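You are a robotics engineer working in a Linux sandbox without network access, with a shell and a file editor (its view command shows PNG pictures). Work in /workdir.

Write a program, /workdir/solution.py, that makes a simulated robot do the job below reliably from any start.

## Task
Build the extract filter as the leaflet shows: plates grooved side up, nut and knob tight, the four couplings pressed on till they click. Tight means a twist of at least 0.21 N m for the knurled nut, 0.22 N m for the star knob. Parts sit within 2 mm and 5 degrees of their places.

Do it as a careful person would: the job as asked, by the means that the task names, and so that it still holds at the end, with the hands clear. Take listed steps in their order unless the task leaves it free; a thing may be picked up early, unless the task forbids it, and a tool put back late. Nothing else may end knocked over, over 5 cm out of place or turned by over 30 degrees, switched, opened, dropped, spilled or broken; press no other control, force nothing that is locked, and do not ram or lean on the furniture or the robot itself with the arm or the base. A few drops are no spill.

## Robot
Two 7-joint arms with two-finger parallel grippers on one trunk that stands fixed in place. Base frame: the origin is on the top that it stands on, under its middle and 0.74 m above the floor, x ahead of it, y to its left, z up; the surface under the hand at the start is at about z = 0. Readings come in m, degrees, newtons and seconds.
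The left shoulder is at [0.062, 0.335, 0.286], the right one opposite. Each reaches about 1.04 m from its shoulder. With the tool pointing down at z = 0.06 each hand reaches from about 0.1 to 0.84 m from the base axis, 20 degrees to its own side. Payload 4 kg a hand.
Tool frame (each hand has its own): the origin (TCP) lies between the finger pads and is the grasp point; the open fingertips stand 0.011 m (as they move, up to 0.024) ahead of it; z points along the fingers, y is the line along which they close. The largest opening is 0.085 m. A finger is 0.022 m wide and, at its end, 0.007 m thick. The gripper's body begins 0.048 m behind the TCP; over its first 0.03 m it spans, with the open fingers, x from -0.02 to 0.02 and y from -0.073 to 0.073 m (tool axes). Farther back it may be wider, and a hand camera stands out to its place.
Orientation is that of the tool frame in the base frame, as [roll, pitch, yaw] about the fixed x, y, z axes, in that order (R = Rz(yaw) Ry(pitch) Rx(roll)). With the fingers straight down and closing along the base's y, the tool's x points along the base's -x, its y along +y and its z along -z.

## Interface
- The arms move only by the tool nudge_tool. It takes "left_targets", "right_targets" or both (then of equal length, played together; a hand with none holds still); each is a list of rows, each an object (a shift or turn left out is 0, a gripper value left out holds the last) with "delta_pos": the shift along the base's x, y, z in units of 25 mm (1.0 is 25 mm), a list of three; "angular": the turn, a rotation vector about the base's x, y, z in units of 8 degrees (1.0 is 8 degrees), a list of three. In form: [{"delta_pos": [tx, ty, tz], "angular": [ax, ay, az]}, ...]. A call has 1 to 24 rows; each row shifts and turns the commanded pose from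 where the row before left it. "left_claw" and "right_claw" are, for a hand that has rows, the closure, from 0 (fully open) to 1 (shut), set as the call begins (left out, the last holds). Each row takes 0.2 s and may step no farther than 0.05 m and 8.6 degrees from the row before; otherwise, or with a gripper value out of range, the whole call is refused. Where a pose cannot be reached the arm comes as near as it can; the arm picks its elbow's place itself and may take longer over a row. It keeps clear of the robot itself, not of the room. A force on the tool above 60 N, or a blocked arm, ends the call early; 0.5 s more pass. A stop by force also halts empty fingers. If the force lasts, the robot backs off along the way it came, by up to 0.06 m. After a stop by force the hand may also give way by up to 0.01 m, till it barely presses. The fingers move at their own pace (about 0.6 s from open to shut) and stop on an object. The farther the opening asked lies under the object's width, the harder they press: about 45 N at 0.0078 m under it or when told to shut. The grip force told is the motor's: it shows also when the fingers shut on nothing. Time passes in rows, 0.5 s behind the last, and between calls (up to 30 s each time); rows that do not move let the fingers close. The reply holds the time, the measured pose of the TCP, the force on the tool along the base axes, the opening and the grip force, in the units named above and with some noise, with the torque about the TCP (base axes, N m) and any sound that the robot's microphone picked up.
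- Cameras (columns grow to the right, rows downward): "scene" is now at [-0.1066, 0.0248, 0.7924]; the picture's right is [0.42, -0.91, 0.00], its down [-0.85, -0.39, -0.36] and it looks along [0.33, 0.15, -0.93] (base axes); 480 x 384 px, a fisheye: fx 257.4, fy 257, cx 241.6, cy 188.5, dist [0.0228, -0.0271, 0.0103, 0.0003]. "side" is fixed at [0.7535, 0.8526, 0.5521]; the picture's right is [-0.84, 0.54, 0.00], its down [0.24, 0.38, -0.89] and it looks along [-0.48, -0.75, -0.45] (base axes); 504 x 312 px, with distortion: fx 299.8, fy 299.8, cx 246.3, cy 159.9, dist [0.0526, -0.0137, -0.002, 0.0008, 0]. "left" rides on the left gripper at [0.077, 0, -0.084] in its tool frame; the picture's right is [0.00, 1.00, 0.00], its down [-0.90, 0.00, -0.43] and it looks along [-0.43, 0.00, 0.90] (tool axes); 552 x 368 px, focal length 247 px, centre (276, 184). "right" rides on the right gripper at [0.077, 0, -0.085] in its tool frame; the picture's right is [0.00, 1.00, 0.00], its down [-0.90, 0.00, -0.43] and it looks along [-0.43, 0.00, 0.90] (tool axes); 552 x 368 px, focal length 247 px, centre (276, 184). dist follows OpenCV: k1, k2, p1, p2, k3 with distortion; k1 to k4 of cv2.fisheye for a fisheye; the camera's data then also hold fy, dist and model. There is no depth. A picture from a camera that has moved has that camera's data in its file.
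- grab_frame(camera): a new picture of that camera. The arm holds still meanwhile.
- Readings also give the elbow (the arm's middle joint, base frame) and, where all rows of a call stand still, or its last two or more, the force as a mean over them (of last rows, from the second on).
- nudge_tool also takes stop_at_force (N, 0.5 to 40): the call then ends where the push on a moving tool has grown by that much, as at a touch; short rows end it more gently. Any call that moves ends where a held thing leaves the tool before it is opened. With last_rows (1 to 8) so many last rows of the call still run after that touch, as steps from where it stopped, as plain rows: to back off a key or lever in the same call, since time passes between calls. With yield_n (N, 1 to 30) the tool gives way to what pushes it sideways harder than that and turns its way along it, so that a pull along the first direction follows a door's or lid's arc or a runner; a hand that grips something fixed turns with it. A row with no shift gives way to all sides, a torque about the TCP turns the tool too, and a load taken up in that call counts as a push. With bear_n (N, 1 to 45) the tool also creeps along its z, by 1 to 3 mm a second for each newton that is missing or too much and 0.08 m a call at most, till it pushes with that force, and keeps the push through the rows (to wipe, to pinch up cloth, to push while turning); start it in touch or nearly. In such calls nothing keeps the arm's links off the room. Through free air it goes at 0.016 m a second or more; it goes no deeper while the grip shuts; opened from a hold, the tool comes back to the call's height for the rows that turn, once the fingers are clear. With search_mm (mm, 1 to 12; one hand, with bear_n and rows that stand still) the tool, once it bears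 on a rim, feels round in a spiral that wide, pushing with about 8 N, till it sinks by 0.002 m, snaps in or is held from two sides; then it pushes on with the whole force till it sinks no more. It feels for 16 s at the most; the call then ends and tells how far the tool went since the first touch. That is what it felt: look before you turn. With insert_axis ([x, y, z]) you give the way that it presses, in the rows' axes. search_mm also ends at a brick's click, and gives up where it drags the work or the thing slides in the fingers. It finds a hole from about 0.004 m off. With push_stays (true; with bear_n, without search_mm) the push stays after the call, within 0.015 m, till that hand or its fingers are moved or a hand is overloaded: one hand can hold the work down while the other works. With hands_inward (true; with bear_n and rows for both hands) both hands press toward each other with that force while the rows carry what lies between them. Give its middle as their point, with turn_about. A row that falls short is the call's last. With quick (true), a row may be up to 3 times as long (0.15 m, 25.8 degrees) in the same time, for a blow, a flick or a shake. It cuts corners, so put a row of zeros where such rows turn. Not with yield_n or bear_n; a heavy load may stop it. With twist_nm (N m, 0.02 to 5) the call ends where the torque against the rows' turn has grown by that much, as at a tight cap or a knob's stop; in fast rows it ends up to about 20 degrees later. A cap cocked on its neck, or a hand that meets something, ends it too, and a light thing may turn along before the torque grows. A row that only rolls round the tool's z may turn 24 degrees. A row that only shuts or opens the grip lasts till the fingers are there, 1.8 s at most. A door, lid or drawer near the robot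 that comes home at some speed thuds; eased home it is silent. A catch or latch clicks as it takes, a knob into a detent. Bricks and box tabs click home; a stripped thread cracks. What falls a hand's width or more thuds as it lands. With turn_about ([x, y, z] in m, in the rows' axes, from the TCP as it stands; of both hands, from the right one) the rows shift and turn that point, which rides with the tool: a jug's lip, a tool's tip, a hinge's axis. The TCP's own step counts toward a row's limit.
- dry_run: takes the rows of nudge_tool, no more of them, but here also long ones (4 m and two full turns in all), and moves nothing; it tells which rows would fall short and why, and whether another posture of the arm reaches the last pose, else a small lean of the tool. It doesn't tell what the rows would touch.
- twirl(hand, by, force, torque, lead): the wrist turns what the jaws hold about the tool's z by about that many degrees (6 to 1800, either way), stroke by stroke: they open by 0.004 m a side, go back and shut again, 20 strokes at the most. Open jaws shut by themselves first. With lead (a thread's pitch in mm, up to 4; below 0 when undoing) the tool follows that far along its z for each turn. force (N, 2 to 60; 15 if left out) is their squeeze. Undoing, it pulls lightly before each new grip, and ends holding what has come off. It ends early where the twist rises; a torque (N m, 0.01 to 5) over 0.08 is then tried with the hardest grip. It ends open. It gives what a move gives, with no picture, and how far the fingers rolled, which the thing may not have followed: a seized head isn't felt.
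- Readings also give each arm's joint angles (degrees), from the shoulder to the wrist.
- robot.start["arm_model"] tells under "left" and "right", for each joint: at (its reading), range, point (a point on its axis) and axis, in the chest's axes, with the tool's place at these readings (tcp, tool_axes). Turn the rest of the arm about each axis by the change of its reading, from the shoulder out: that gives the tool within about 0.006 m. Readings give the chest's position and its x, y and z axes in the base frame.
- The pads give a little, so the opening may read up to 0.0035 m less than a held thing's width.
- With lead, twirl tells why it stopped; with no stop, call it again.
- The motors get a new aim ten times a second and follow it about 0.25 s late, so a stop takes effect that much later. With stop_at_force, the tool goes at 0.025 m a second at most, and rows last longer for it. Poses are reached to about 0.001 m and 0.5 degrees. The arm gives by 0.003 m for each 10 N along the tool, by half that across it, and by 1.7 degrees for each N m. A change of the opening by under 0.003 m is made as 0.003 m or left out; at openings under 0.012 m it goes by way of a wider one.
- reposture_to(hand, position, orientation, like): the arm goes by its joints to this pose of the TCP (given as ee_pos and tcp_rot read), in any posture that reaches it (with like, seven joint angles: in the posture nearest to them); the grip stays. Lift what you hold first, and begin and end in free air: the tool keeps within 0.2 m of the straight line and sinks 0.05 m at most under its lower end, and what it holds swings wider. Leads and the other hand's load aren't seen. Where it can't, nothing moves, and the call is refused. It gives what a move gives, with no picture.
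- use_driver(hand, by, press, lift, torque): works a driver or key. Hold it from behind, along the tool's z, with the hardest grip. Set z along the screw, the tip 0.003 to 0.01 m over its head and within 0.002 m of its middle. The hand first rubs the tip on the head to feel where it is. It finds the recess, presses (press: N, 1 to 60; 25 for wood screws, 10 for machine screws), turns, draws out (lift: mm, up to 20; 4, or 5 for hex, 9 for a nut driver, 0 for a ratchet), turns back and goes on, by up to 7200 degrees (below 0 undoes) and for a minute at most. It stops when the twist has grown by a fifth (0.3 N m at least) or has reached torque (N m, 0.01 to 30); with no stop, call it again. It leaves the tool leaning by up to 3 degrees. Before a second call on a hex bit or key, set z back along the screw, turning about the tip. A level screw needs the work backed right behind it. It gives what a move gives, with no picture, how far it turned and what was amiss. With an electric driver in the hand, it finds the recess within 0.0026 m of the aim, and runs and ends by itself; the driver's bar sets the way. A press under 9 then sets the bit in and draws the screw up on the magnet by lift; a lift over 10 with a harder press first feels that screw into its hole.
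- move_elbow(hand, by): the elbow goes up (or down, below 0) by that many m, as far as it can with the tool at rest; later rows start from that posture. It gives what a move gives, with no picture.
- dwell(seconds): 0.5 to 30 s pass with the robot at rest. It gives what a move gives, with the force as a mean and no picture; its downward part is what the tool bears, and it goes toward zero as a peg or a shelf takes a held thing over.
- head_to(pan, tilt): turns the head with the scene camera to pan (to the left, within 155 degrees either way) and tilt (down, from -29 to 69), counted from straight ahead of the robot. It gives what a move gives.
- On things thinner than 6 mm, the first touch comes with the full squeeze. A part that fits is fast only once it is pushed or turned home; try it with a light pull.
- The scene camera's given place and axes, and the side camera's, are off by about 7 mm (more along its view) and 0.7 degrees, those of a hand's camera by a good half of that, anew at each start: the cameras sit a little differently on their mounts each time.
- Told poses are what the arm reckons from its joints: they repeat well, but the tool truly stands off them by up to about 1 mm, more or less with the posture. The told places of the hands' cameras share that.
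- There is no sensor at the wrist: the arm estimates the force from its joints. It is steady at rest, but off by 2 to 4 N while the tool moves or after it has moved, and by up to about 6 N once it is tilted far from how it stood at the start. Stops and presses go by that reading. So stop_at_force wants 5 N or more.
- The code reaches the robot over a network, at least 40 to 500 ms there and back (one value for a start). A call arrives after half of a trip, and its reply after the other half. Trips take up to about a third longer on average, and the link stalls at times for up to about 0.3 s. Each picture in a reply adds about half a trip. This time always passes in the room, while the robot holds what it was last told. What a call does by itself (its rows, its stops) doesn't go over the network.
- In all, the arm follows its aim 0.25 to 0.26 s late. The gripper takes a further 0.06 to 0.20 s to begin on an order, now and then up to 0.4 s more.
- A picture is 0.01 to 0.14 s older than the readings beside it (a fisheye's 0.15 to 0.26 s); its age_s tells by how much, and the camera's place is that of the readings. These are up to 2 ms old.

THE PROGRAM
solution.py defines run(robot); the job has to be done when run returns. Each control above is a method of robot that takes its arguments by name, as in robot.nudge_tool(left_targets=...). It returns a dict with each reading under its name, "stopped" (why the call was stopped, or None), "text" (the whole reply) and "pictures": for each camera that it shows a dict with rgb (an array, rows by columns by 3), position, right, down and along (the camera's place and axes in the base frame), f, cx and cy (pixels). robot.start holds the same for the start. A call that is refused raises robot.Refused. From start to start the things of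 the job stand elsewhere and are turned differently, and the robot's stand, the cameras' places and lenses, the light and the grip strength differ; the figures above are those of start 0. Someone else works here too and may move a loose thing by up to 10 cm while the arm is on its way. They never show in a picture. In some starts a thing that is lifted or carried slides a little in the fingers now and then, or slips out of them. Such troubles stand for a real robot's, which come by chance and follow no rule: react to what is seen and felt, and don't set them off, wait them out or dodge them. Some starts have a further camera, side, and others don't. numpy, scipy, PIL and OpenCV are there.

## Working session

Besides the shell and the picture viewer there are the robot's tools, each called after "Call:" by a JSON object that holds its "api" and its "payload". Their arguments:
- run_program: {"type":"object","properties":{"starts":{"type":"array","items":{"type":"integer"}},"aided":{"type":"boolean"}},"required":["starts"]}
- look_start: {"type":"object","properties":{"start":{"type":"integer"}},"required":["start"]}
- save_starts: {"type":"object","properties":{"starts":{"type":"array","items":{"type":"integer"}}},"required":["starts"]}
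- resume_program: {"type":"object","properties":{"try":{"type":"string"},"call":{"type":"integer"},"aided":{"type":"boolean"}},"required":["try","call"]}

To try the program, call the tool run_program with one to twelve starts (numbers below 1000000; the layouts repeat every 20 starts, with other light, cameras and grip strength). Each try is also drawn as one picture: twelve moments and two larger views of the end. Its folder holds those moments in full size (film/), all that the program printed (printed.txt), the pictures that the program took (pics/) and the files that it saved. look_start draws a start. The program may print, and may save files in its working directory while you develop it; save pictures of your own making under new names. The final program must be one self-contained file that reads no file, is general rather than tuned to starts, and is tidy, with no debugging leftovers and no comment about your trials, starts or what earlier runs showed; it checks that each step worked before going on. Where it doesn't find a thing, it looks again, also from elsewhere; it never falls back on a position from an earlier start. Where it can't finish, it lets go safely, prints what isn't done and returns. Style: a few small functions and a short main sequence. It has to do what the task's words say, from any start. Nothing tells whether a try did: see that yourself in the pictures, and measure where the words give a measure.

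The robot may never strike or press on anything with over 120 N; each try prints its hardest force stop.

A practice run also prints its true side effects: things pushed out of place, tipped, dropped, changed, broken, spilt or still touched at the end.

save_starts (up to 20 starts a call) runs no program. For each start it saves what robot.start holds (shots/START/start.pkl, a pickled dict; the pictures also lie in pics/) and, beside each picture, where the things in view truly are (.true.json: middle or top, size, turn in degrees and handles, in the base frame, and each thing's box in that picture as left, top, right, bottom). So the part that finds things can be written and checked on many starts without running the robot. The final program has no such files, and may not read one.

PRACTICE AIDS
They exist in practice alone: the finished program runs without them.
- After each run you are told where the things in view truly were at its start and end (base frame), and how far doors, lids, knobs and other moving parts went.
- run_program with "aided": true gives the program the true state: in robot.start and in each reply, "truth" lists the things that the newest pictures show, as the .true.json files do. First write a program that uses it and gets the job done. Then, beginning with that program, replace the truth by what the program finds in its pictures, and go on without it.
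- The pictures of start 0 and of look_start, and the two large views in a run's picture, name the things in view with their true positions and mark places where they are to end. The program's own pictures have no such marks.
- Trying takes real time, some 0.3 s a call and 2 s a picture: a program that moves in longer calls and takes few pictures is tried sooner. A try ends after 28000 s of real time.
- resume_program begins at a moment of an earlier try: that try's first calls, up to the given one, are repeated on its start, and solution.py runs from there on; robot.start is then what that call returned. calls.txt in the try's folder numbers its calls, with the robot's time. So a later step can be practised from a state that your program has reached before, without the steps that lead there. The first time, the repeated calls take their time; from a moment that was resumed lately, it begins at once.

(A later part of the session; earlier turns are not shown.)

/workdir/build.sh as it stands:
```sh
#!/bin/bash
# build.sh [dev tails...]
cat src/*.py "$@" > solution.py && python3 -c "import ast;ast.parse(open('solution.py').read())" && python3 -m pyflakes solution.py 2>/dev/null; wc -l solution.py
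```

```bash
cd /workdir; cat src/c_motion.py src/d_place.py
```

```text
# ---------------------------------------------------------------- moving

UPPER_ARM, FOREARM, WRIST = 0.4208, 0.3144, 0.3095
JOINT_LIMITS = np.array([175, 126, 175, 145, 175, 117, 175])
WIDEST, CLEARANCE, TOUCH = 0.085, 0.025, 7
STILL = {"delta_pos": [0, 0, 0]}


def tip_reach(opening):
    """How far the fingertips stand ahead of the TCP."""
    return np.sqrt(0.057**2 - (opening / 2 - 0.0055)**2) - 0.0324


def hand_spheres(opening):
    """Spheres (x, y, z, radius in the tool frame) that cover the gripper, its camera and the wrist."""
    y, z = opening / 2, tip_reach(opening)
    half = [(0.007, y + 0.004, z - 0.004, 0.0045), (-0.007, y + 0.004, z - 0.004, 0.0045),
            (0.005, y + 0.007, z - 0.015, 0.008), (-0.005, y + 0.007, z - 0.015, 0.008),
            (0, y + 0.006, z - 0.031, 0.012), (0, y + 0.014, z - 0.054, 0.018), (0, y / 2 + 0.036, -0.055, 0.016),
            (0, y / 4 + 0.048, -0.08, 0.015), (0, 0.015, -0.068, 0.022), (-0.042, 0.008, -0.098, 0.018),
            (-0.042, 0.008, -0.112, 0.016), (0.053, 0.028, -0.157, 0.021)]
    middle = [(0.082, 0, -0.097, 0.02), (0.055, 0, -0.108, 0.012), (0.053, 0, -0.157, 0.021), (0, 0, -0.11, 0.04),
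              (0, 0, -0.15, 0.042), (0, 0, -0.19, 0.046), (0, 0, -0.23, 0.048), (0, 0, -0.27, 0.052),
              (0, 0, -WRIST, 0.055)]
    return np.array(half + [(a, -b, c, radius) for a, b, c, radius in half] + middle)


def box(middle, top, radius=0, half=(0, 0), along=X):
    """An upright obstacle: a rectangle of these half sides, grown by the radius."""
    return [middle[0], middle[1], along[0], along[1], *half, radius, top]


def distances(boxes, spheres):
    """Gaps between each sphere (x, y, z, radius) and each box."""
    x, y, cos, sin, length, width, radius, top = np.array(boxes).T
    dx, dy, above = spheres[:, :1] - x, spheres[:, 1:2] - y, spheres[:, 2:3] - top

    def outside(a, b):
        return np.hypot(np.maximum(a, 0), np.maximum(b, 0)) + np.minimum(np.maximum(a, b), 0)

    beside = outside(abs(dx * cos + dy * sin) - length, abs(dy * cos - dx * sin) - width) - radius
    return outside(beside, above) - spheres[:, 3:]


class Hand:
    """One arm with its gripper and camera."""

    def __init__(self, robot, side):
        self.robot, self.side = robot, side
        self.mirror = 1 if side == "left" else -1
        self.shoulder = np.array([0.06, 0.33 * self.mirror, 0.286])
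        self.signs = np.array([-self.mirror, 1, self.mirror, 1, self.mirror, 1, self.mirror])
        self.mount = np.zeros(6)    # the camera's shift and turn from its told place
        self.table_colour = None    # as this camera shows it
        self.rod = None             # as this arm reckons it
        self.rod_axes = np.eye(3)   # the attitude in which it measured that
        self.load = None            # the held part, in the tool frame
        self.taken_with = None      # the attitude in which it was taken up
        self.sounds = ""
        self.read(robot.start)

    def read(self, reply):
        self.reply = reply
        self.position = np.array(reply[self.side + "_ee_pos"])
        self.axes = turn("xyz", reply[self.side + "_tcp_rot"])
        self.joints = np.array(reply[self.side + "_joint angles"])
        self.opening = reply[self.side + "_opening"]
        self.force = np.array(reply[self.side + "_contact_force"])
        self.sounds += str(reply.get("heard", ""))

    def look(self):
        return Picture(self.robot.grab_frame(camera=self.side)["pictures"][self.side], self)

    def held(self):
        return self.load.turned(self.axes).moved(self.position)

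    def hold(self, part):
        self.load = part.moved(-self.position).turned(self.axes.T)

    def forward(self, joints):
        """Tool position and axes at these joint angles."""
        angles = joints * self.signs
        upper = turn("ZY", angles[:2])
        fore = upper @ turn("ZY", angles[2:4])
        axes = fore @ turn("ZYZ", angles[4:] + [0, 0, 180])
        return self.shoulder + UPPER_ARM * upper[:, 2] + FOREARM * fore[:, 2] + WRIST * axes[:, 2], axes

    def posture(self, position, axes):
        """Joint angles with the elbow straight up, the degrees that they have to spare, and the forearm's direction."""
        x, y, z = position - WRIST * axes[:, 2] - self.shoulder
        bend = (x * x + y * y + z * z - UPPER_ARM**2 - FOREARM**2) / (2 * UPPER_ARM * FOREARM)
        elbow = np.arccos(np.clip(bend, -1, 1))
        lean = np.arctan2(np.hypot(x, y), z) - np.arctan2(FOREARM * np.sin(elbow), UPPER_ARM + FOREARM * bend)
        swing, lean, elbow = np.degrees([np.arctan2(y, x), lean, elbow])
        fore = turn("ZY", [swing, lean + elbow])
        w = fore.T @ axes
        wrist = np.degrees([np.arctan2(w[1, 2], w[0, 2]), np.arccos(np.clip(w[2, 2], -1, 1)), np.arctan2(-w[2, 1], w[2, 0])])
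        joints = np.array([swing, lean, 0, elbow, *wrist]) * self.signs
        spare = (JOINT_LIMITS - abs(joints)) * [0.5, 1, 1, 2, 0.3, 1, 0.5]
        return joints, min(*spare, elbow - 20, wrist[1] - 12, 95 + self.mirror * swing), fore[:, 2]

    def in_posture(self):
        return abs(self.posture(self.position, self.axes)[0] - self.joints)[:6].max() < 75

    def ease(self, position, axes, opening, boxes):
        """Above zero if the hand can come down to this pose: the lesser of spare degrees and half millimetres of room."""
        heights = np.linspace(position[2], max(0.22, position[2] + 0.08), 3)
        joints, spares, (fore, *_) = zip(*(self.posture(at_height(position, height), axes) for height in heights))
        spare = min(*spares, 90 - np.ptp(joints, axis=0).max())
        spheres = hand_spheres(opening)
        spheres[:, :3] = position + spheres[:, :3] @ axes.T
        arm = [[*position - WRIST * axes[:, 2] - back * fore, 0.055] for back in np.linspace(0, FOREARM, 6)[1:]]
        room = 2000 * min(distances(boxes, np.vstack([spheres, arm])).min(), 0.04)
        return min(spare, room) + 0.03 * max(spare, room)

    def play(self, rows, **options):
        """Runs rows; tells whether they ran to their end."""
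        for first in range(0, len(rows), 24):
            self.read(self.robot.nudge_tool(**{self.side + "_targets": rows[first:first + 24]}, **options))
            self.check_grip()
            if self.reply["stopped"]:
                return False
        return True

    def check_grip(self):
        if self.load and (abs(self.opening - self.load.kind.width) > 0.006 or "left the tool" in str(self.reply["stopped"])):
            name, self.load = self.load.kind.name, None
            raise Setback(f"the {name} is not in the fingers")

    def rows(self, poses, step=0.045):
        """Rows that lead from the present pose through these."""
        rows = []
        for (position, axes), (next_position, next_axes) in zip([(self.position, self.axes)] + poses, poses):
            shift = next_position - position
            spin = Rotation.from_matrix(next_axes @ axes.T).as_rotvec(degrees=True)
            count = int(max(np.linalg.norm(shift) / step, np.linalg.norm(spin) / 8.4)) + 1
            rows += [{"delta_pos": list(shift / count / 0.025), "angular": list(spin / count / 8)}] * count
        return rows

    def follow(self, poses, step=0.045, **options):
        """Moves through these poses; tells whether the tool got to the last."""
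        position, axes = poses[-1]
        return (all(self.play(self.rows(poses[first:first + 14], step), **options) for first in range(0, len(poses), 14))
                and np.linalg.norm(self.position - position) < 0.005 and angle_between(self.axes, axes) < 3)

    def move(self, position, axes=None, **options):
        return self.follow([(position, self.axes if axes is None else axes)], **options)

    def rise(self, height):
        return self.move(self.position + height * UP)

    def carry(self, foot, step=0.045):
        """Brings the held part's foot there; tells whether it touched nothing on the way."""
        shift = foot - self.held().foot
        shift[:2] -= np.clip(shift[:2] / 2, -0.0005, 0.0005)  # the arm's own scatter is only half made up for
        return self.move(self.position + shift, step=step, stop_at_force=TOUCH)

    def feel(self, force):
        """Presses the held part down, feeling round for the way on."""
        self.play([STILL] * 2, bear_n=force, search_mm=3, insert_axis=[0, 0, -1])

    def open(self, width):
        self.play([STILL], **{self.side + "_claw": float(np.clip(1 - width / WIDEST, 0, 1))})

    def clear_height(self, position, axes, boxes):
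        """The least height over this place at which the hand and its load keep clear of the table and the low boxes."""
        spheres = hand_spheres(self.opening)
        if self.load:
            heights = np.linspace(0, self.load.kind.height, 4)
            spheres = np.vstack([spheres] + [[*self.load.foot + h * self.load.axis, self.load.radius()] for h in heights])
        low = np.vstack([boxes[boxes[:, -1] < 0.3], box((0, 0), 0, radius=2)])
        offsets, reach = spheres[:, :3] @ axes.T, spheres[:, 3:] + CLEARANCE
        beside = distances(low, np.array([[*(position + offset)[:2], -1, 0] for offset in offsets])).clip(0)
        return (low[:, -1] + np.sqrt((reach**2 - beside**2).clip(0)) - offsets[:, 2:])[beside < reach].max()

    def route(self, position, axes, boxes, pull):
        """Poses that swing over the boxes to this one or above it, drawn that far toward the shoulder on the way."""
        goal = self.posture(position, axes)[0]
        shares = np.sin(np.linspace(0, np.pi / 2, int(abs(goal - self.joints).max() / 5) + 4))[:, None]**2
        path, attitudes = map(np.array, zip(*map(self.forward, self.joints + shares * (goal - self.joints))))
        path += (1 - shares) * (self.position - path[0]) + shares * (position - path[-1])
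        path += pull * np.sin(np.pi * shares) * [heading(bearing(self.shoulder - point)) for point in path]
        attitudes[0], attitudes[-1] = self.axes, axes
        heights = np.maximum(maximum_filter1d([self.clear_height(*pose, boxes) for pose in zip(path, attitudes)], 3),
                             self.position[2] + shares[:, 0] * (position[2] - self.position[2]))
        path[:, 2] = np.minimum(np.maximum.accumulate(heights), np.maximum.accumulate(heights[::-1])[::-1])
        return list(zip(path, attitudes))

    def travel(self, position, axes, boxes):
        """Takes the easiest route to this pose and comes down to it, feeling its way where the room is tight."""
        def merit(route):
            eases = np.minimum(8, [self.ease(*pose, self.opening, boxes) for pose in route])
            return eases.min() + eases.mean() - 5 * max(point[2] for point, _ in route)

        route = max((self.route(position, axes, boxes, pull) for pull in (0, 0.06, 0.12, 0.2, -0.08, -0.16)), key=merit)
        above = route[-1][0]
        if self.in_posture() and not self.follow(route) and np.linalg.norm(self.position - above) < 0.05:
            self.move(above, axes)
        if np.linalg.norm(self.position - above) > 0.02 or not self.in_posture():
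            self.reposture(above, axes)
        if above[2] > position[2] or np.linalg.norm(self.position - position) > 0.005:
            require(self.move(position, axes, stop_at_force=2 * TOUCH), f"the {self.side} hand did not reach its place")

    def reposture(self, position, axes):
        """Takes the planned posture by the joints, well above this pose, and comes down to it."""
        self.move(at_height(self.position, max(0.33, self.position[2])))
        high = at_height(position, max(0.3, position[2] + 0.03))
        with suppress(self.robot.Refused):
            self.read(self.robot.reposture_to(hand=self.side, position=list(high), like=list(self.posture(high, axes)[0]),
                                              orientation=list(Rotation.from_matrix(axes).as_euler("xyz", degrees=True))))
        require(np.linalg.norm((self.position - position)[:2]) < 0.05 and self.in_posture(),
                f"the {self.side} arm found no way to its place")
        self.move(position, axes)

# ---------------------------------------------------------------- the workplace

STATIONS = [((0.36, 0.52), (0.38, 0.32), (0.3, 0.12)), ((0.22, 0.5), (0.5, 0.45), (0.46, 0.2), (0.26, 0.2), (0.36, 0.02))]
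CELL = 0.005
GRID = np.stack(np.meshgrid(np.arange(-0.2, 0.9, CELL), np.arange(-0.8, 0.8, CELL), 0, indexing="ij"), axis=-1)[:, :, 0]


def part_box(part):
    if part.upright():
        return box(part.foot, part.foot[2] + part.kind.height, part.radius())
    half = part.kind.height / 2
    return box(part.foot + half * part.axis, 2 * part.radius(), half=(half, part.radius()), along=part.axis)


def beneath(boxes, part):
    return distances(boxes, np.array([[*part.middle()[:2], -1, 0]]))[0] < 0


def plan_view(pictures, colour):
    """The cells of the grid on the table's plane that any picture shows in that colour."""
    return np.any([np.nan_to_num(picture.sample(colour, picture.project(GRID))) > 0 for picture in pictures], axis=0)


def bench_boxes(bare, rod):
    """The higher bench that overhangs the table's right edge, with the things on it."""
    xs, ys = GRID[:, 0, 0], GRID[0, :, 1]
    shares = bare[(xs > 0.15) & (xs < rod[0] + 0.38)].mean(axis=0)
    edge = ys[(np.gradient(shares) > 0.1) & (ys < rod[1] - 0.5)].max(initial=ys[0]) + 0.036
    return [box((0.3, edge - 0.5), 0.17, half=(1, 0.5)), box((0.3, edge - 0.53), 0.27, half=(1, 0.5))]


def leaflet_boxes(bare, rod):
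    """Steps that cover the leaflet, which leans back from where it hides the table behind the base."""
    def rim(margin):
        return ([(-margin, side, 0) for side in np.linspace(-0.2, 0.2, 21)]
                + [(depth, side * (0.21 + margin), 0) for depth in (0.01, 0.02, 0.03, 0.04) for side in (-1, 1)])

    places = GRID[(abs(GRID[..., 0] - rod[0] - 0.2) < 0.1) & (abs(GRID[..., 1] - rod[1]) < 0.15)]
    ways = []
    for angle in range(-16, 17, 2):
        cells = np.rint((places[:, None] + np.array(rim(0.008) + rim(-0.008)) @ turn("Z", angle).T - GRID[0, 0]) / CELL)
        around, within = np.split(bare[cells[..., 0].astype(int), cells[..., 1].astype(int)], 2, axis=1)
        contrast = around.mean(axis=1) - within.mean(axis=1)
        ways.append((contrast.max(), places[contrast > contrast.max() - 0.01].mean(axis=0), heading(angle)))
    contrast, foot, back = max(ways, key=lambda way: way[0])
    require(contrast > 0.4, "the leaflet is not to be seen")
    return [box(foot + back * (depth + 0.16) / 2, 1.75 * depth + 0.025, half=((0.16 - depth) / 2 + 0.003, 0.216), along=back)
            for depth in np.linspace(0, 0.14, 11)]


def base_boxes(rod, along):
    """The block, the rod, the spigots and the feet."""
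    return ([box(rod, BASE_TOP, half=(0.142, 0.043), along=along), box(rod, ROD_TIP, 0.005)]
            + [box(rod + port * along, SPIGOT_TOP, 0.005) for port in PORTS.values()]
            + [box(rod + foot * along, 0.012, half=(0.013, 0.06), along=along) for foot in (-0.093, 0.093)])


def tray_boxes(blue):
    blue = cv2.morphologyEx(blue.astype(np.uint8), cv2.MORPH_OPEN, np.ones((3, 3)))
    boxes = []
    for contour in cv2.findContours(blue, cv2.RETR_EXTERNAL, cv2.CHAIN_APPROX_SIMPLE)[0]:
        if cv2.contourArea(contour) > 400:
            middle, sides, angle = cv2.minAreaRect(GRID[contour[:, 0, 1], contour[:, 0, 0], :2].astype(np.float32))
            boxes.append(box(middle, TRAY_TOP, half=np.array(sides) / 2, along=heading(angle)))
    return boxes


def find_base(pictures):
    """Where the rod stands, and the way along the base to its red mark."""
    seals = [part for picture in pictures for part in spot(picture, SEAL)]
    marks = [part for picture in pictures for part in spot(picture, IN_MARK) + spot(picture, OUT_MARK)]
    for seal in sorted(seals, key=lambda part: -part.match):
        ways = [(mark.foot - seal.foot) / MARKS[mark.kind] for mark in marks if abs(apart(mark, seal) - 0.125) < 0.008]
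        if len(ways) > 1:
            return seal.foot, heading(bearing(np.median(ways, axis=0)))
    raise Setback("the base is not to be seen")


def calibrate(hand, pictures, rod, along):
    """Sets the camera's mount so that all these pictures agree about the base; gives the base's direction."""
    def mark(kind, change):
        return Part(kind, rod + [*change[:2], 0] + MARKS[kind] * heading(bearing(along) + np.degrees(change[2])))

    fits = [(picture, fit(picture, mark(kind, np.zeros(3)), 0.01)) for picture in pictures for kind in MARKS]
    views = [(picture, part.kind, picture.edges(part, 3)) for picture, part in fits if part.match > 0.6]
    require(len(views) > 5, f"the {hand.side} camera saw too little of the base")
    spread = np.array([0.0025] * 3 + [0.005] * 3 + [0.01, 0.01, 0.03])

    def misfits(unknowns):
        hand.mount, change = np.split(unknowns[:9] * spread, [6])
        swell = dict(zip(MARKS, unknowns[9:]))
        return np.concatenate([0.7 * unknowns] + [np.nan_to_num(picture.misfit(mark(kind, change), edges) + swell[kind])
                                                  for picture, kind, edges in views])

    best = least_squares(misfits, np.zeros(12), loss="soft_l1", f_scale=0.7, xtol=1e-4, ftol=1e-4).x[:9] * spread
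    hand.mount = best[:6]
    return heading(bearing(along) + np.degrees(best[8]))


class Table:
    """The two hands and what they know of the things on the table."""

    def __init__(self, robot):
        self.hands = [Hand(robot, "left"), Hand(robot, "right")]
        self.rod = self.along = None
        self.furniture, self.fixed = [], []  # boxes for what is only in the way, and for what parts stand on
        self.loose, self.pegs, self.to_do = [], [], list(KIT)
        self.failed = []                     # hands and attitudes that have been tried on the present part
        self.surveys = 0

    def boxes(self, hand, part=None):
        """What is in this hand's way, but for the part and what it stands on."""
        arms = [box(other.shoulder, 0.36 if other is hand else 0.8, 0.05 if other is hand else 0.07) for other in self.hands]
        things = np.array(self.fixed + [part_box(other) for other in self.loose] + [box((0, 0), 1, 0.06)] + arms)
        return np.vstack([things[~beneath(things, part)] if part else things, *self.furniture])

    def park(self, hand):
        position = np.array([0.34, 0.56 * hand.mirror, 0.4])
        if np.linalg.norm(hand.position - position) > 0.02:
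            hand.travel(position, facing(90 * hand.mirror, 12), self.boxes(hand))

    def go(self, hand, position, axes):
        for other in self.hands:
            if other is not hand:
                self.park(other)
        hand.travel(position, axes, self.boxes(hand))

    def look_from(self, hand, position, axes):
        self.go(hand, position, axes)
        return hand.look()

    def sweep(self):
        """Pictures of the whole table, from other places than the last time."""
        self.surveys += 1
        pictures = []
        for hand in self.hands:
            own = [self.look_from(hand, np.array([x, y * hand.mirror, 0.38]), facing(90 * hand.mirror, 12))
                   for x, y in STATIONS[(self.surveys - 1) % 2]]
            if hand.table_colour is None:
                hand.table_colour = table_colour(own)
            pictures += own
        return pictures

    def survey(self):
        self.loose = gather(self.sweep(), self.to_do, self.loose, self.pegs)
        for part in self.loose:
            if part.kind is not PAD and TRAY_TOP in np.array(self.fixed)[beneath(self.fixed, part), -1]:
                part.foot[2] += TRAY_TOP

    def take_stock(self, pictures):
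        """Maps the furniture, the base, the tray with its pegs and the loose parts."""
        bare = plan_view(pictures, "table")
        self.furniture = bench_boxes(bare, self.rod) + leaflet_boxes(bare, self.rod)
        self.loose = gather(pictures, self.to_do)
        self.fixed = base_boxes(self.rod, self.along) + tray_boxes(plan_view(pictures, "tray"))
        self.pegs = [part for part in self.loose if part.kind is PAD]
        self.fixed += [box(peg.foot, PEG_TOP, 0.011) for peg in self.pegs]

    def get_bearings(self):
        """Finds the base, calibrates both cameras on it and maps the table."""
        pictures = self.sweep()
        self.rod, self.along = find_base(pictures)
        self.take_stock(pictures)
        if len(self.loose) < len(KIT):
            pictures += self.sweep()
            self.take_stock(pictures)
        self.along = heading(bearing(sum(self.sight_rod(hand, pictures) for hand in self.hands[::-1])))
        self.take_stock(pictures)

    def sight_rod(self, hand, pictures):
        """Calibrates the camera and measures the rod in the attitude in which this hand will stack."""
        plate = Part(GREEN, at_height(self.rod, STACK_SEAT))
        hand.rod_axes = placing(self, hand, plate, 50)[1]
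        position, yaw = grip_position(plate, hand.rod_axes), bearing(hand.rod_axes[:, 0])
        views = [(at_height(self.rod, 0.23), facing(yaw + side, 0)) for side in (90, -90)]
        views = [view for view in views + [(at_height(position, 0.3), hand.rod_axes)]
                 if hand.ease(*view, WIDEST, self.boxes(hand)) > 0] + [(at_height(position, 0.22), hand.rod_axes)]
        close = [self.look_from(hand, *view) for view in views]
        require(hand.move(at_height(position, SHOULDER + 0.02), hand.rod_axes, stop_at_force=TOUCH), "the rod is in the way")
        close.append(hand.look())
        hand.rise(0.08)
        along = calibrate(hand, [picture for picture in pictures if picture.hand is hand] + close, self.rod, self.along)
        seal = fit(close[-1], Part(SEAL, self.rod), 0.01)
        require(seal.match > 0.5, "the seal is not to be seen")
        hand.rod = seal.foot
        return along
```

```bash
cd /workdir; cat src/e_steps.py; cat dev/log.py; cat dev/washer.py; cat tmp/t3.py
```

```text
# ---------------------------------------------------------------- taking parts up and setting them down

EASY, GAPE = 3, 0.012


def lean_of(part, axes):
    """The hand's tilt once the part, taken in this attitude, stands upright."""
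    x, _, z = part.axis @ axes
    return round(np.degrees(np.arctan2(x, -z)))


def grip_position(part, axes):
    """The TCP that puts the lowest corner of the fingertips at the part's grip."""
    corner = part.foot + part.kind.tips * part.axis
    corner[2] -= 0 if part.upright() else part.radius() - 0.002
    return corner - axes @ [-0.011 * np.clip(axes[2, 0] / 0.25, -1, 1), 0, tip_reach(part.kind.width)]


def placing(table, hand, seated, lean):
    """Ease and attitude of the best way to hold a part in its seat at that lean."""
    boxes = table.boxes(hand, seated)
    ways = [(hand.ease(grip_position(seated, axes), axes, seated.kind.width + GAPE, boxes), axes)
            for axes in (facing(yaw, lean) for yaw in range(-180, 180, 10))]
    return max(ways, key=lambda way: way[0] + 15 * (way[0] > 5) * np.allclose(way[1], hand.rod_axes))


def taking(table, parts, ease_after=None):
    """Ease, hand, part and attitude of the best way to take one of these parts, given the ease of each hand's leans."""
    ways = []
    for hand, part in itertools.product(table.hands, parts):
        boxes = table.boxes(hand, part)
        for yaw, tilt in itertools.product(part.kind.yaws, part.kind.tilts):
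            axes = facing(yaw + part.kind.lies * bearing(part.axis), tilt)
            after = ease_after(hand, lean_of(part, axes)) if ease_after else (20 if part.kind in KIT else 14) - abs(tilt) / 5
            if after > 0:
                ease = hand.ease(grip_position(part, axes), axes, part.kind.width + GAPE, boxes)
                across = max(0, -hand.mirror * part.foot[1] - 0.1)
                failures = sum(other is hand and angle_between(axes, tried) < 25 for other, tried in table.failed)
                ways.append((min(ease, after) + 0.05 * ease - 20 * across - 5 * failures, hand, part, axes))
    return max(ways, key=lambda way: way[0], default=(-np.inf,) * 4)


def take(table, hand, part, axes):
    """Looks at the part from above, takes it and lifts it."""
    kind = part.kind
    table.failed.append((hand, axes))
    hand.open(kind.width + GAPE)
    table.go(hand, grip_position(part, axes) + 0.07 * UP, axes)
    picture = hand.look()
    seen = fit(picture, part, 0.008)
    if seen.match < 0.45:
        seen = part
        require(is_there(picture, part), f"the {kind.name} is not where it was")
    elif not seen.upright():
        seen = fit(picture, laid_out(picture, kind, seen.middle()))
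        axes = turn("Z", bearing(seen.axis) - bearing(part.axis)) @ axes
    position = grip_position(seen, axes)
    if hand.move(position + 0.03 * UP, axes, stop_at_force=TOUCH):
        hand.move(position, axes, stop_at_force=TOUCH)
    require(np.linalg.norm(hand.position - position) < 0.003, f"the hand did not get down to the {kind.name}")
    require(is_there(hand.look(), seen), f"the {kind.name} has moved")
    hand.open(kind.width - kind.squeeze)
    table.loose = [other for other in table.loose if apart(other, part) > 0.005]
    hand.hold(seen)
    hand.load.axis[1] = round(hand.load.axis[1])  # the fingers square and centre it
    hand.load.foot[1] = -kind.tips * hand.load.axis[1]
    hand.taken_with = axes
    hand.check_grip()
    hand.rise(0.04)
    table.failed.pop()


def let_go(hand):
    kind, hand.load = hand.load.kind, None
    hand.open(kind.width + GAPE)
    hand.rise(0.06)


def set_down(table, hand, ease_after=None):
    """Puts the held part on a free spot, if asked on the one where it is then taken best."""
    spots = np.array([[x, y, 0, 0] for x in np.arange(0.2, 0.46, 0.04) for y in np.arange(-0.4, 0.41, 0.04)])
    room = distances(table.boxes(hand), spots).min(axis=1) + 0.1 * hand.mirror * spots[:, 1]
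    ways = []
    for place, yaw in itertools.product(spots[np.argsort(-room)[:30:3], :3], range(0, 360, 30)):
        axes = turn("Z", yaw) @ hand.taken_with
        part = hand.load.turned(axes)
        position = place - at_height(part.middle(), part.foot[2] - (0 if part.upright() else part.radius()))
        part = replace(part.moved(position), kind=KINDS[part.kind.name])
        ease = min(hand.ease(position, axes, part.kind.width + GAPE, table.boxes(hand)),
                   2000 * (distances(table.boxes(hand), np.array([[*place, part.radius()]])).min() - 0.01))
        if ease > 0 and ease_after and (yaw % 90 == 0 or not part.upright()):
            ease = np.clip(taking(table, [part], ease_after)[0], -20, ease) + 100
        ways.append((ease, position, axes, part))
    _, position, axes, part = max(ways, key=lambda way: way[0])
    table.go(hand, position + 0.04 * UP, axes)
    hand.move(position, stop_at_force=TOUCH)
    let_go(hand)
    table.loose.append(part)


def taking_anyhow(table, parts):
    """The best way to take one of these parts only to move it."""
    return taking(table, parts + [replace(part, kind=replace(part.kind, **grip))
                                  for part in parts if part.kind.lies for grip in (BY_BARB, BY_ENDS)])


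def make_room(table):
    """Moves aside the parts that the growing filter would hem in."""
    later = copy(table)
    later.loose = [Part(kind, port_seat(table, table.rod, kind)) for kind in (GAUGE, CAP)]
    later.fixed = table.fixed + bell_boxes(table)
    for part in list(table.loose):
        if np.linalg.norm(part.foot - table.rod) < 0.15 and taking_anyhow(later, [part])[0] < EASY + 2:
            ease, hand, *way = taking_anyhow(table, [part])
            if ease > 0:
                take(table, hand, *way)
                set_down(table, hand, lambda _, lean: 20 * (lean in part.kind.leans))


def fetch(table, seated):
    """Takes up a part in a grip that suits its seat, moving it first if it lies awkwardly; gives the hand."""
    kind = seated.kind
    eases = {(hand, lean): placing(table, hand, seated, lean)[0] for hand in table.hands for lean in kind.leans}

    def ease_after(hand, lean):
        return min(eases.get((hand, lean), 0), 12 if lean == kind.leans[0] or kind.lies else 7)

    for _ in range(3):
        parts = [part for part in table.loose if part.kind is kind]
        require(parts, f"no {kind.name} is to be seen")
        direct = taking(table, parts, ease_after)
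        anyhow = direct if direct[0] > EASY or kind.height < 0.005 else taking_anyhow(table, parts)
        require(anyhow[0] > -12, f"the {kind.name} is out of reach")
        if direct[0] > min(EASY, anyhow[0] - 3):
            take(table, *direct[1:])
            return direct[1]
        take(table, *anyhow[1:])
        set_down(table, anyhow[1], ease_after)
    raise Setback(f"there is no room to take the {kind.name}")


# ---------------------------------------------------------------- fitting them

def line_up(table, hand, seat, height):
    """Brings the held part upright over its seat, going by how the camera shows it in the fingers."""
    kind = hand.load.kind
    axes = placing(table, hand, Part(kind, seat), min(kind.leans, key=lambda lean: abs(lean - lean_of(hand.load, np.eye(3)))))[1]
    table.go(hand, at_height(seat, height + 0.02) - axes @ hand.load.foot, axes)
    seen = fit(hand.look(), hand.held(), 0.006, level=False)
    if seen.match > 0.35:
        hand.hold(seen)
    hand.move(at_height(seat, height + 0.012) - axes @ hand.load.foot, axes)


def lower(hand, seat, ledges):
    """Lowers the held part over the rod, slowly past each ledge, and feels for the hole where it catches."""
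    stages = [stage for ledge in ledges for stage in ((ledge + 0.008, 0.045), (ledge + 0.005, 0.002),
                                                      (ledge + 0.002, 0.002), (ledge - 0.004, 0.001))]
    for height, step in stages + [(seat[2], 0.045)] * 2:
        if hand.held().foot[2] > height + 0.0015 and not hand.carry(at_height(seat, height), step):
            if hand.held().foot[2] > seat[2] + 0.002:
                hand.feel(8)
                seat = at_height(hand.held().foot, seat[2])
    return hand.held().foot[2] < seat[2] + 0.004


def bring_to_rod(table, kind, height):
    """Fetches a part and lines it up over the rod; gives the hand and the seat."""
    hand = fetch(table, Part(kind, at_height(table.rod, height)))
    seat = at_height(hand.rod, height - min(0, kind.tips - 0.001))
    line_up(table, hand, seat, ROD_TIP)
    return hand, seat


def slide_on(table, kind, height, ledges):
    hand, seat = bring_to_rod(table, kind, height)
    require(lower(hand, seat, ledges), f"the {kind.name} did not go down to its place")
    return hand


def push_down(hand, disc):
    """Follows a disc down the rod with the fingertips, till they feel it in its seat."""
    hand.load = None
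    hand.open(0.07)
    hand.rise(0.025)
    hand.open(0.04)
    position = grip_position(replace(disc, kind=replace(disc.kind, width=0.04, tips=disc.kind.height)), hand.axes)
    hand.move(position + 0.005 * UP, stop_at_force=TOUCH)
    hand.move(position - 0.008 * UP, step=0.001, stop_at_force=TOUCH)
    seated = abs(hand.position[2] - position[2]) < 0.0028
    hand.move(at_height(hand.position, ROD_TIP))
    require(seated, f"the {disc.kind.name} is not in its seat")


def stack(table, kind):
    height = STACK_SEAT + sum(done.height for done in KIT[:len(KIT) - len(table.to_do)])
    table.fixed.append(box(table.rod, height, kind.width / 2))
    if kind is PAD and all(part.kind is not PAD for part in table.loose):
        let_go(slide_on(table, STRAY_PAD, SHOULDER - 0.009, (SHOULDER,)))  # any deeper, the rod would meet the palm
        return
    hand, seat = bring_to_rod(table, kind, height + 0.001)
    with suppress(Setback):  # a disc that leaves the fingers now stays on the rod
        if lower(hand, seat, (SHOULDER,)):
            let_go(hand)
            return
    require(not hand.load or hand.held().foot[2] < SHOULDER - 0.006, f"the {kind.name} did not pass the rod's shoulder")
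    push_down(hand, Part(kind, at_height(seat, height)))


def tighten(hand):
    """Screws the held part down till the twist rises."""
    kind, start, turned = hand.load.kind, hand.position, 0
    hand.load = None
    for _ in range(6):
        hand.read(hand.robot.twirl(hand=hand.side, by=1080, lead=1, torque=0.34))
        turned += hand.reply.get("fingers rolled", 0)
        if hand.reply["stopped"]:
            break
        hand.move(at_height(hand.position, start[2] - min(0.004, turned / 500000)), stop_at_force=TOUCH)
    tight = "twist" in str(hand.reply["stopped"]) and turned > 360
    hand.rise(0.08)
    require(tight, f"the {kind.name} did not get tight")


def screw_nut(table, kind):
    tighten(slide_on(table, kind, SHOULDER - 0.004, (SHOULDER,)))


def bell_boxes(table):
    return [box(table.rod, 0.15, BELL.circles[0][0]), box(table.rod, 0.2, 0.02)]


def set_bell(table, kind):
    let_go(slide_on(table, kind, BASE_TOP, ()))
    table.fixed += bell_boxes(table)


def set_washer(table, kind):
    let_go(slide_on(table, kind, BASE_TOP + BELL.height + 0.001, (ROD_TIP,)))


def screw_knob(table, kind):
    tighten(slide_on(table, kind, ROD_TIP - 0.002, ()))


def port_seat(table, rod, kind):
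    return at_height(rod + PORTS[kind] * table.along, PORT_SEAT)


def click_home(table, hand, seated):
    """Presses on a coupling's top with the shut fingertips, a little harder each time; tells whether it clicked."""
    top = Part(FINGERTIPS, seated.foot + seated.kind.height * UP)
    _, axes = max((placing(table, hand, top, lean) for lean in (0, 15, -15, 30)), key=lambda way: min(way[0], 8))
    position = grip_position(top, axes)
    hand.open(0)
    table.go(hand, position + 0.04 * UP, axes)
    hand.move(position + 0.012 * UP, axes, stop_at_force=TOUCH)
    for _ in range(16):
        if "snap" in hand.sounds or hand.force[2] > 50 or hand.position[2] < position[2] - 0.006:
            break
        shift = at_height((position - hand.position) / 3, -0.003)
        hand.play([{"delta_pos": list(shift / 3 / 0.025)}] * 3)
    hand.rise(0.07)
    return "snap" in hand.sounds


def press_on(table, kind):
    """Sets a coupling on its spigot and presses it till it clicks."""
    hand = fetch(table, Part(kind, port_seat(table, table.rod, kind)))
    seated = Part(kind, port_seat(table, hand.rod, kind))
    line_up(table, hand, seated.foot, SPIGOT_TOP)
    hand.sounds = ""
    hand.carry(at_height(seated.foot, SPIGOT_TOP + 0.003))
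    hand.carry(seated.foot + 0.004 * UP, 0.002)
    for _ in range(2):
        if hand.held().foot[2] > SPIGOT_TOP - 0.004:
            hand.feel(10)
    require(hand.held().foot[2] < SPIGOT_TOP - 0.002, f"the {kind.name} did not go onto its spigot")
    let_go(hand)
    table.fixed.append(part_box(seated))
    require("snap" in hand.sounds or any(click_home(table, hand, seated) for _ in range(3)), f"the {kind.name} did not click")


STEPS = {**dict.fromkeys(STACK, stack), NUT: screw_nut, BELL: set_bell, WASHER: set_washer, KNOB: screw_knob,
         **dict.fromkeys(PORTS, press_on)}


def clear_hands(table):
    """Sets down whatever a hand still holds and parks both."""
    for hand in table.hands:
        if hand.position[2] < 0.3:
            hand.move(hand.position + 0.08 * UP, stop_at_force=20)
        table.park(hand)
        if hand.load:
            set_down(table, hand)
            table.park(hand)
        hand.open(WIDEST)


def persist(table, step, *arguments):
    """Does a step; after a setback it looks at the table anew and begins again. Tells whether it was done."""
    table.failed = []
    for attempt in range(8):
        try:
            if attempt:
                clear_hands(table)
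                if table.along is not None and step is not clear_hands:
                    table.survey()
            step(table, *arguments)
            return True
        except (Setback, table.hands[0].robot.Refused) as setback:
            print("Setback:", setback)
    return False


def run(robot):
    table = Table(robot)
    if persist(table, Table.get_bearings):
        persist(table, make_room)
        while table.to_do and persist(table, STEPS[table.to_do[0]], table.to_do[0]):
            table.to_do.pop(0)
    persist(table, clear_hands)
    if table.to_do:
        print("Not fitted:", ", ".join(kind.name for kind in table.to_do))


# ---- development logging
np.set_printoptions(suppress=True, precision=4, linewidth=200)
import time as _time
_LOG = open('log.txt', 'w'); _N = [0]
def _log(*a): print(_N[0], *a, file=_LOG, flush=True)
def _wrap(owner, name, show):
    f = getattr(owner, name) if not isinstance(owner, dict) else owner[name]
    def g(*a, **k):
        r = f(*a, **k)
        try: _log(name, *show(r, *a, **k))
        except Exception as e: _log(name, 'LOGERR', e)
        return r
    owner.__setitem__(name, g) if isinstance(owner, dict) else setattr(owner, name, g)
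def _yt(ax): return 'yaw %d tilt %d' % (bearing(ax[:, 1]) - 90, np.degrees(np.arctan2(ax[2, 0], -ax[2, 2])))
def _st(h):
    r = h.reply; s = h.side
    return [s[0], r['time_s'], h.position, _yt(h.axes), 'F', r[s + '_contact_force'], 'op', h.opening, r[s + '_finger_force'], ('foot %s' % h.held().foot) if h.load else '', str(r['stopped'] or '')[:60], r.get('heard', '')]
_wrap(Hand, 'play', lambda r, h, rows, **k: _st(h) + [len(rows), list(k)])
_wrap(Hand, 'reposture', lambda r, h, *a: _st(h) + [h.joints])
_wrap(Hand, 'travel', lambda r, h, p, ax, b: [h.joints, h.posture(p, ax)[0].round()])
_G = globals()
_wrap(_G, 'taking', lambda r, t, parts, e=None: [round(r[0], 1)] + ([r[1].side, r[2].kind.name, r[2].foot, _yt(r[3])] if np.isfinite(r[0]) else []))
_wrap(_G, 'placing', lambda r, t, h, s, l: [h.side, round(r[0], 1), _yt(r[1])])
_wrap(_G, 'calibrate', lambda r, h, *a: [h.side, h.mount[:3] * 1000, np.degrees(h.mount[3:]), bearing(r)])
_wrap(Table, 'sight_rod', lambda r, t, h, p: [h.side, h.rod])
_wrap(_G, 'gather', lambda r, *a: ['\n   %s %s %d %.2f' % (p.kind.name, p.foot, bearing(p.axis), p.match) for p in r])
_wrap(Table, 'take_stock', lambda r, t, p: ['rod', t.rod, 'edge %.3f' % (t.furniture[0][1] + .5), 'leaflet', np.array(t.furniture[2])[:4]])
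_fit = fit
def fit(picture, part, *a, **k):
    import sys
    r = _fit(picture, part, *a, **k); who = sys._getframe(1).f_code.co_name
    if who not in ('spot', 'calibrate', '<listcomp>'):
        _log('fit', who, part.kind.name, r.foot, 'shift mm', ((r.foot - part.foot) * 1000).round(1), 'match %.2f' % r.match)
        im = picture.rgb[:, :, ::-1].copy(); cv2.polylines(im, [(picture.outline(r) * 16).astype('i4')], True, (255, 0, 255), 1, cv2.LINE_AA, 4)
        cv2.imwrite('fit_%03d.jpg' % _N[0], im)
    return r
_run = run
def run(robot):
    class Counting:
        def __getattr__(s, n):
            f = getattr(robot, n)
            if n in ('start', 'Refused'): return f
            def g(**k):
                _N[0] += 1; r = f(**k)
                if n == 'twirl': _log('twirl', r.get('fingers rolled'), r['stopped'], r[k['hand'] + '_ee_pos'], r.get('heard', ''))
                return r
            return g
    _print = print
    def p(*a, **k):
        if 'file' not in k: _print(_N[0], *a); _print(_N[0], '!!!', *a, file=_LOG, flush=True)
        else: _print(*a, **k)
    _G['print'] = p
    _run(Counting())
_persist = persist
def persist(table, step, *a):
    ok = _persist(table, step, *a)
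    if not ok: print('SKIPPED', a[0].name if a else step.__name__)
    return ok or bool(a)


def _main(robot):
    table = Table(robot)
    _persist(table, Table.get_bearings)
    part = [p for p in table.loose if p.kind is WASHER][0]
    grid = [(t, g, two) for t in (30, 0) for g, two in ((.012, 0), (.018, 0), (.012, 1))]
    out = open('washer.txt', 'w')
    for tilt in (30, 0, 15):
        _, hand, _, axes = taking(table, [replace(part, kind=replace(WASHER, tilts=(tilt,)))], lambda h, l: 20)
        hand.open(0.04); table.go(hand, grip_position(part, axes) + 0.07 * UP, axes)
        for rep in range(3):
            for gape, two, dz in ((.012, 0, 0), (.018, 0, 0), (.012, 1, 0), (.012, 0, -.0012), (.012, 0, .0012)):
                hand.open(0.04); hand.move(grip_position(part, axes) + 0.03 * UP, axes); hand.open(0.022 + gape)
                seen = fit(hand.look(), part, 0.008)
                if seen.match < .45: print('LOST', file=out, flush=True); return
                part = seen; p = grip_position(part, axes) + dz * UP
                hand.move(p, axes, stop_at_force=TOUCH); e = (hand.position - p) * 1000; t0 = hand.reply['time_s']
                if two: hand.open(0.025)
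                hand.open(0.0202); s = '%.1f/%.0f' % (hand.opening * 1000, hand.reply[hand.side + '_finger_force']); st = hand.reply['stopped']; dt = hand.reply['time_s'] - t0
                side = ((part.foot - hand.position) @ hand.axes[:, 1]) * 1000
                hand.rise(.015); s += ' %.1f/%.0f' % (hand.opening * 1000, hand.reply[hand.side + '_finger_force'])
                hand.move(p + .001 * UP, stop_at_force=TOUCH)
                print(tilt, gape, two, dz, 'ez %.1f side %.1f dt %.1f' % (e[2], side, dt), s, 'STOP' if st else '', file=out, flush=True)
        hand.open(0.04); hand.rise(.08)
_run = _main
exec(open('tmp/pl.py').read().split("if __name__")[0])
import json
N={GREEN:'outlet plate',ORANGE:'inlet plate',PAD:'filter pad',DISC:'pressure disc',NUT:'knurled nut',BELL:'filter bell',WASHER:'sealing washer',KNOB:'star knob',GAUGE:'pressure gauge',RED_TAIL:'inlet tail'}
for st in list(range(10))+list(range(30,40)):
    PP,log=open_run('%s_start%d'%('021' if st<20 else '022',st)); P=[PP[k] for k in sorted(PP)[:6]]
    g=gather(P,KIT*2); s=''
    for k in list(dict.fromkeys(KIT))+[STRAY_PAD]:
        L=[p for p in g if p.kind is k]; n=KIT.count(k)
        if len(L)!=n: s+=' %s:'%k.name+','.join('%.2f%s'%(p.match,'' if i<n else p.foot[:2].round(2)) for i,p in enumerate(L[max(0,n-1):],max(0,n-1)))
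    if s: print(st,s)
```

```bash
cd /workdir; ./build.sh tmp/both.py; tail -25 solution.py | head -5; cat tmp/fake.py | head -60; cat sub.py
```

```text
1135 solution.py

def _main(robot):
    table = Table(robot)
    _persist(table, Table.get_bearings)
    part = [p for p in table.loose if p.kind is WASHER][0]
# kinematic smoke test of the built solution.py (vision stubbed after the stock-taking)
import os,sys,traceback
exec(open('tmp/pl.py').read().split("if __name__")[0])
st=int(sys.argv[1]); t0,P=table_of(st,'022')
os.chdir('tmp'); exec(open('../solution.py').read())
class R:
    class Refused(Exception): pass
    def __init__(s):
        s.start=pickle.load(open('../shots/%d/start.pkl'%(st%20),'rb')); s.r={k:v for k,v in s.start.items() if k!='pictures'}; s.n=0; s.r['time_s']=0
    def set(s,side,p,ax):
        s.r[side+'_ee_pos']=list(p); s.r[side+'_tcp_rot']=list(Rotation.from_matrix(ax).as_euler('xyz',degrees=True)); s.r[side+'_joint angles']=list(s.H[side].posture(p,ax)[0])
    def nudge_tool(s,**k):
        side='left' if 'left_targets' in k else 'right'; p=np.array(s.r[side+'_ee_pos']); ax=turn('xyz',s.r[side+'_tcp_rot']); s.n+=1
        assert 0<len(k[side+'_targets'])<=24; import json; json.dumps(k)
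        for row in k[side+'_targets']:
            d,a=np.array(row['delta_pos'])*.025,np.array(row.get('angular',[0,0,0]))*8; assert np.linalg.norm(d)<=.05 and np.linalg.norm(a)<=8.6
            p=p+d; ax=Rotation.from_rotvec(a,degrees=True).as_matrix()@ax
        s.set(side,p,ax); h=s.H[side]
        if side+'_claw' in k: s.r[side+'_opening']=.085*(1-k[side+'_claw'])
        if h.load: s.r[side+'_opening']=h.load.kind.width
        elif side+'_claw' in k and s.next: s.r[side+'_opening']=s.next; s.next=None
        return dict(s.r,stopped=None,heard='snap' if s.r[side+'_opening']==0 and s.n%7==0 else '')
    def twirl(s,**k): return dict(s.r,stopped='twist',**{'fingers rolled':900})
    def reposture_to(s,hand,position,orientation,like): s.set(hand,np.array(position),turn('xyz',orientation)); return dict(s.r,stopped=None)
r=R(); r.next=None; t=Table(r); r.H={h.side:h for h in t.hands}
K={k.name:k for k in KIT}
t.rod,t.along,t.furniture,t.fixed=t0.rod,t0.along,t0.furniture,t0.fixed; t.loose=[Part(K[p.kind.name],p.foot,p.axis) for p in t0.loose]
for h,g in zip(t.hands,t0.hands): h.rod,h.rod_axes=t.rod,g.rod_axes
Hand.look=lambda h:None; fit=lambda pic,p,*a,**k:replace(p,match=1); laid_out=lambda pic,k,m:[replace(p,kind=k) for p in t.loose if p.kind.name==k.name][0]
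def is_there(pic,p): r.next=p.kind.width; return True
make_room(t)
while t.to_do: STEPS[t.to_do[0]](t,t.to_do[0]); t.to_do.pop(0)
clear_hands(t); print(st,'ok',r.n,'calls',open('log.txt').read().count('LOGERR'),'log errors')
def sub(f,*pairs):
    s=open(f).read()
    for a,b in pairs:
        assert s.count(a)==1,(f,a,s.count(a)); s=s.replace(a,b)
    open(f,'w').write(s)
def between(f,a,b,new):
    s=open(f).read(); i=s.index(a); j=s.index(b,i+1) if b else len(s); open(f,'w').write(s[:i]+new+s[j:])
```

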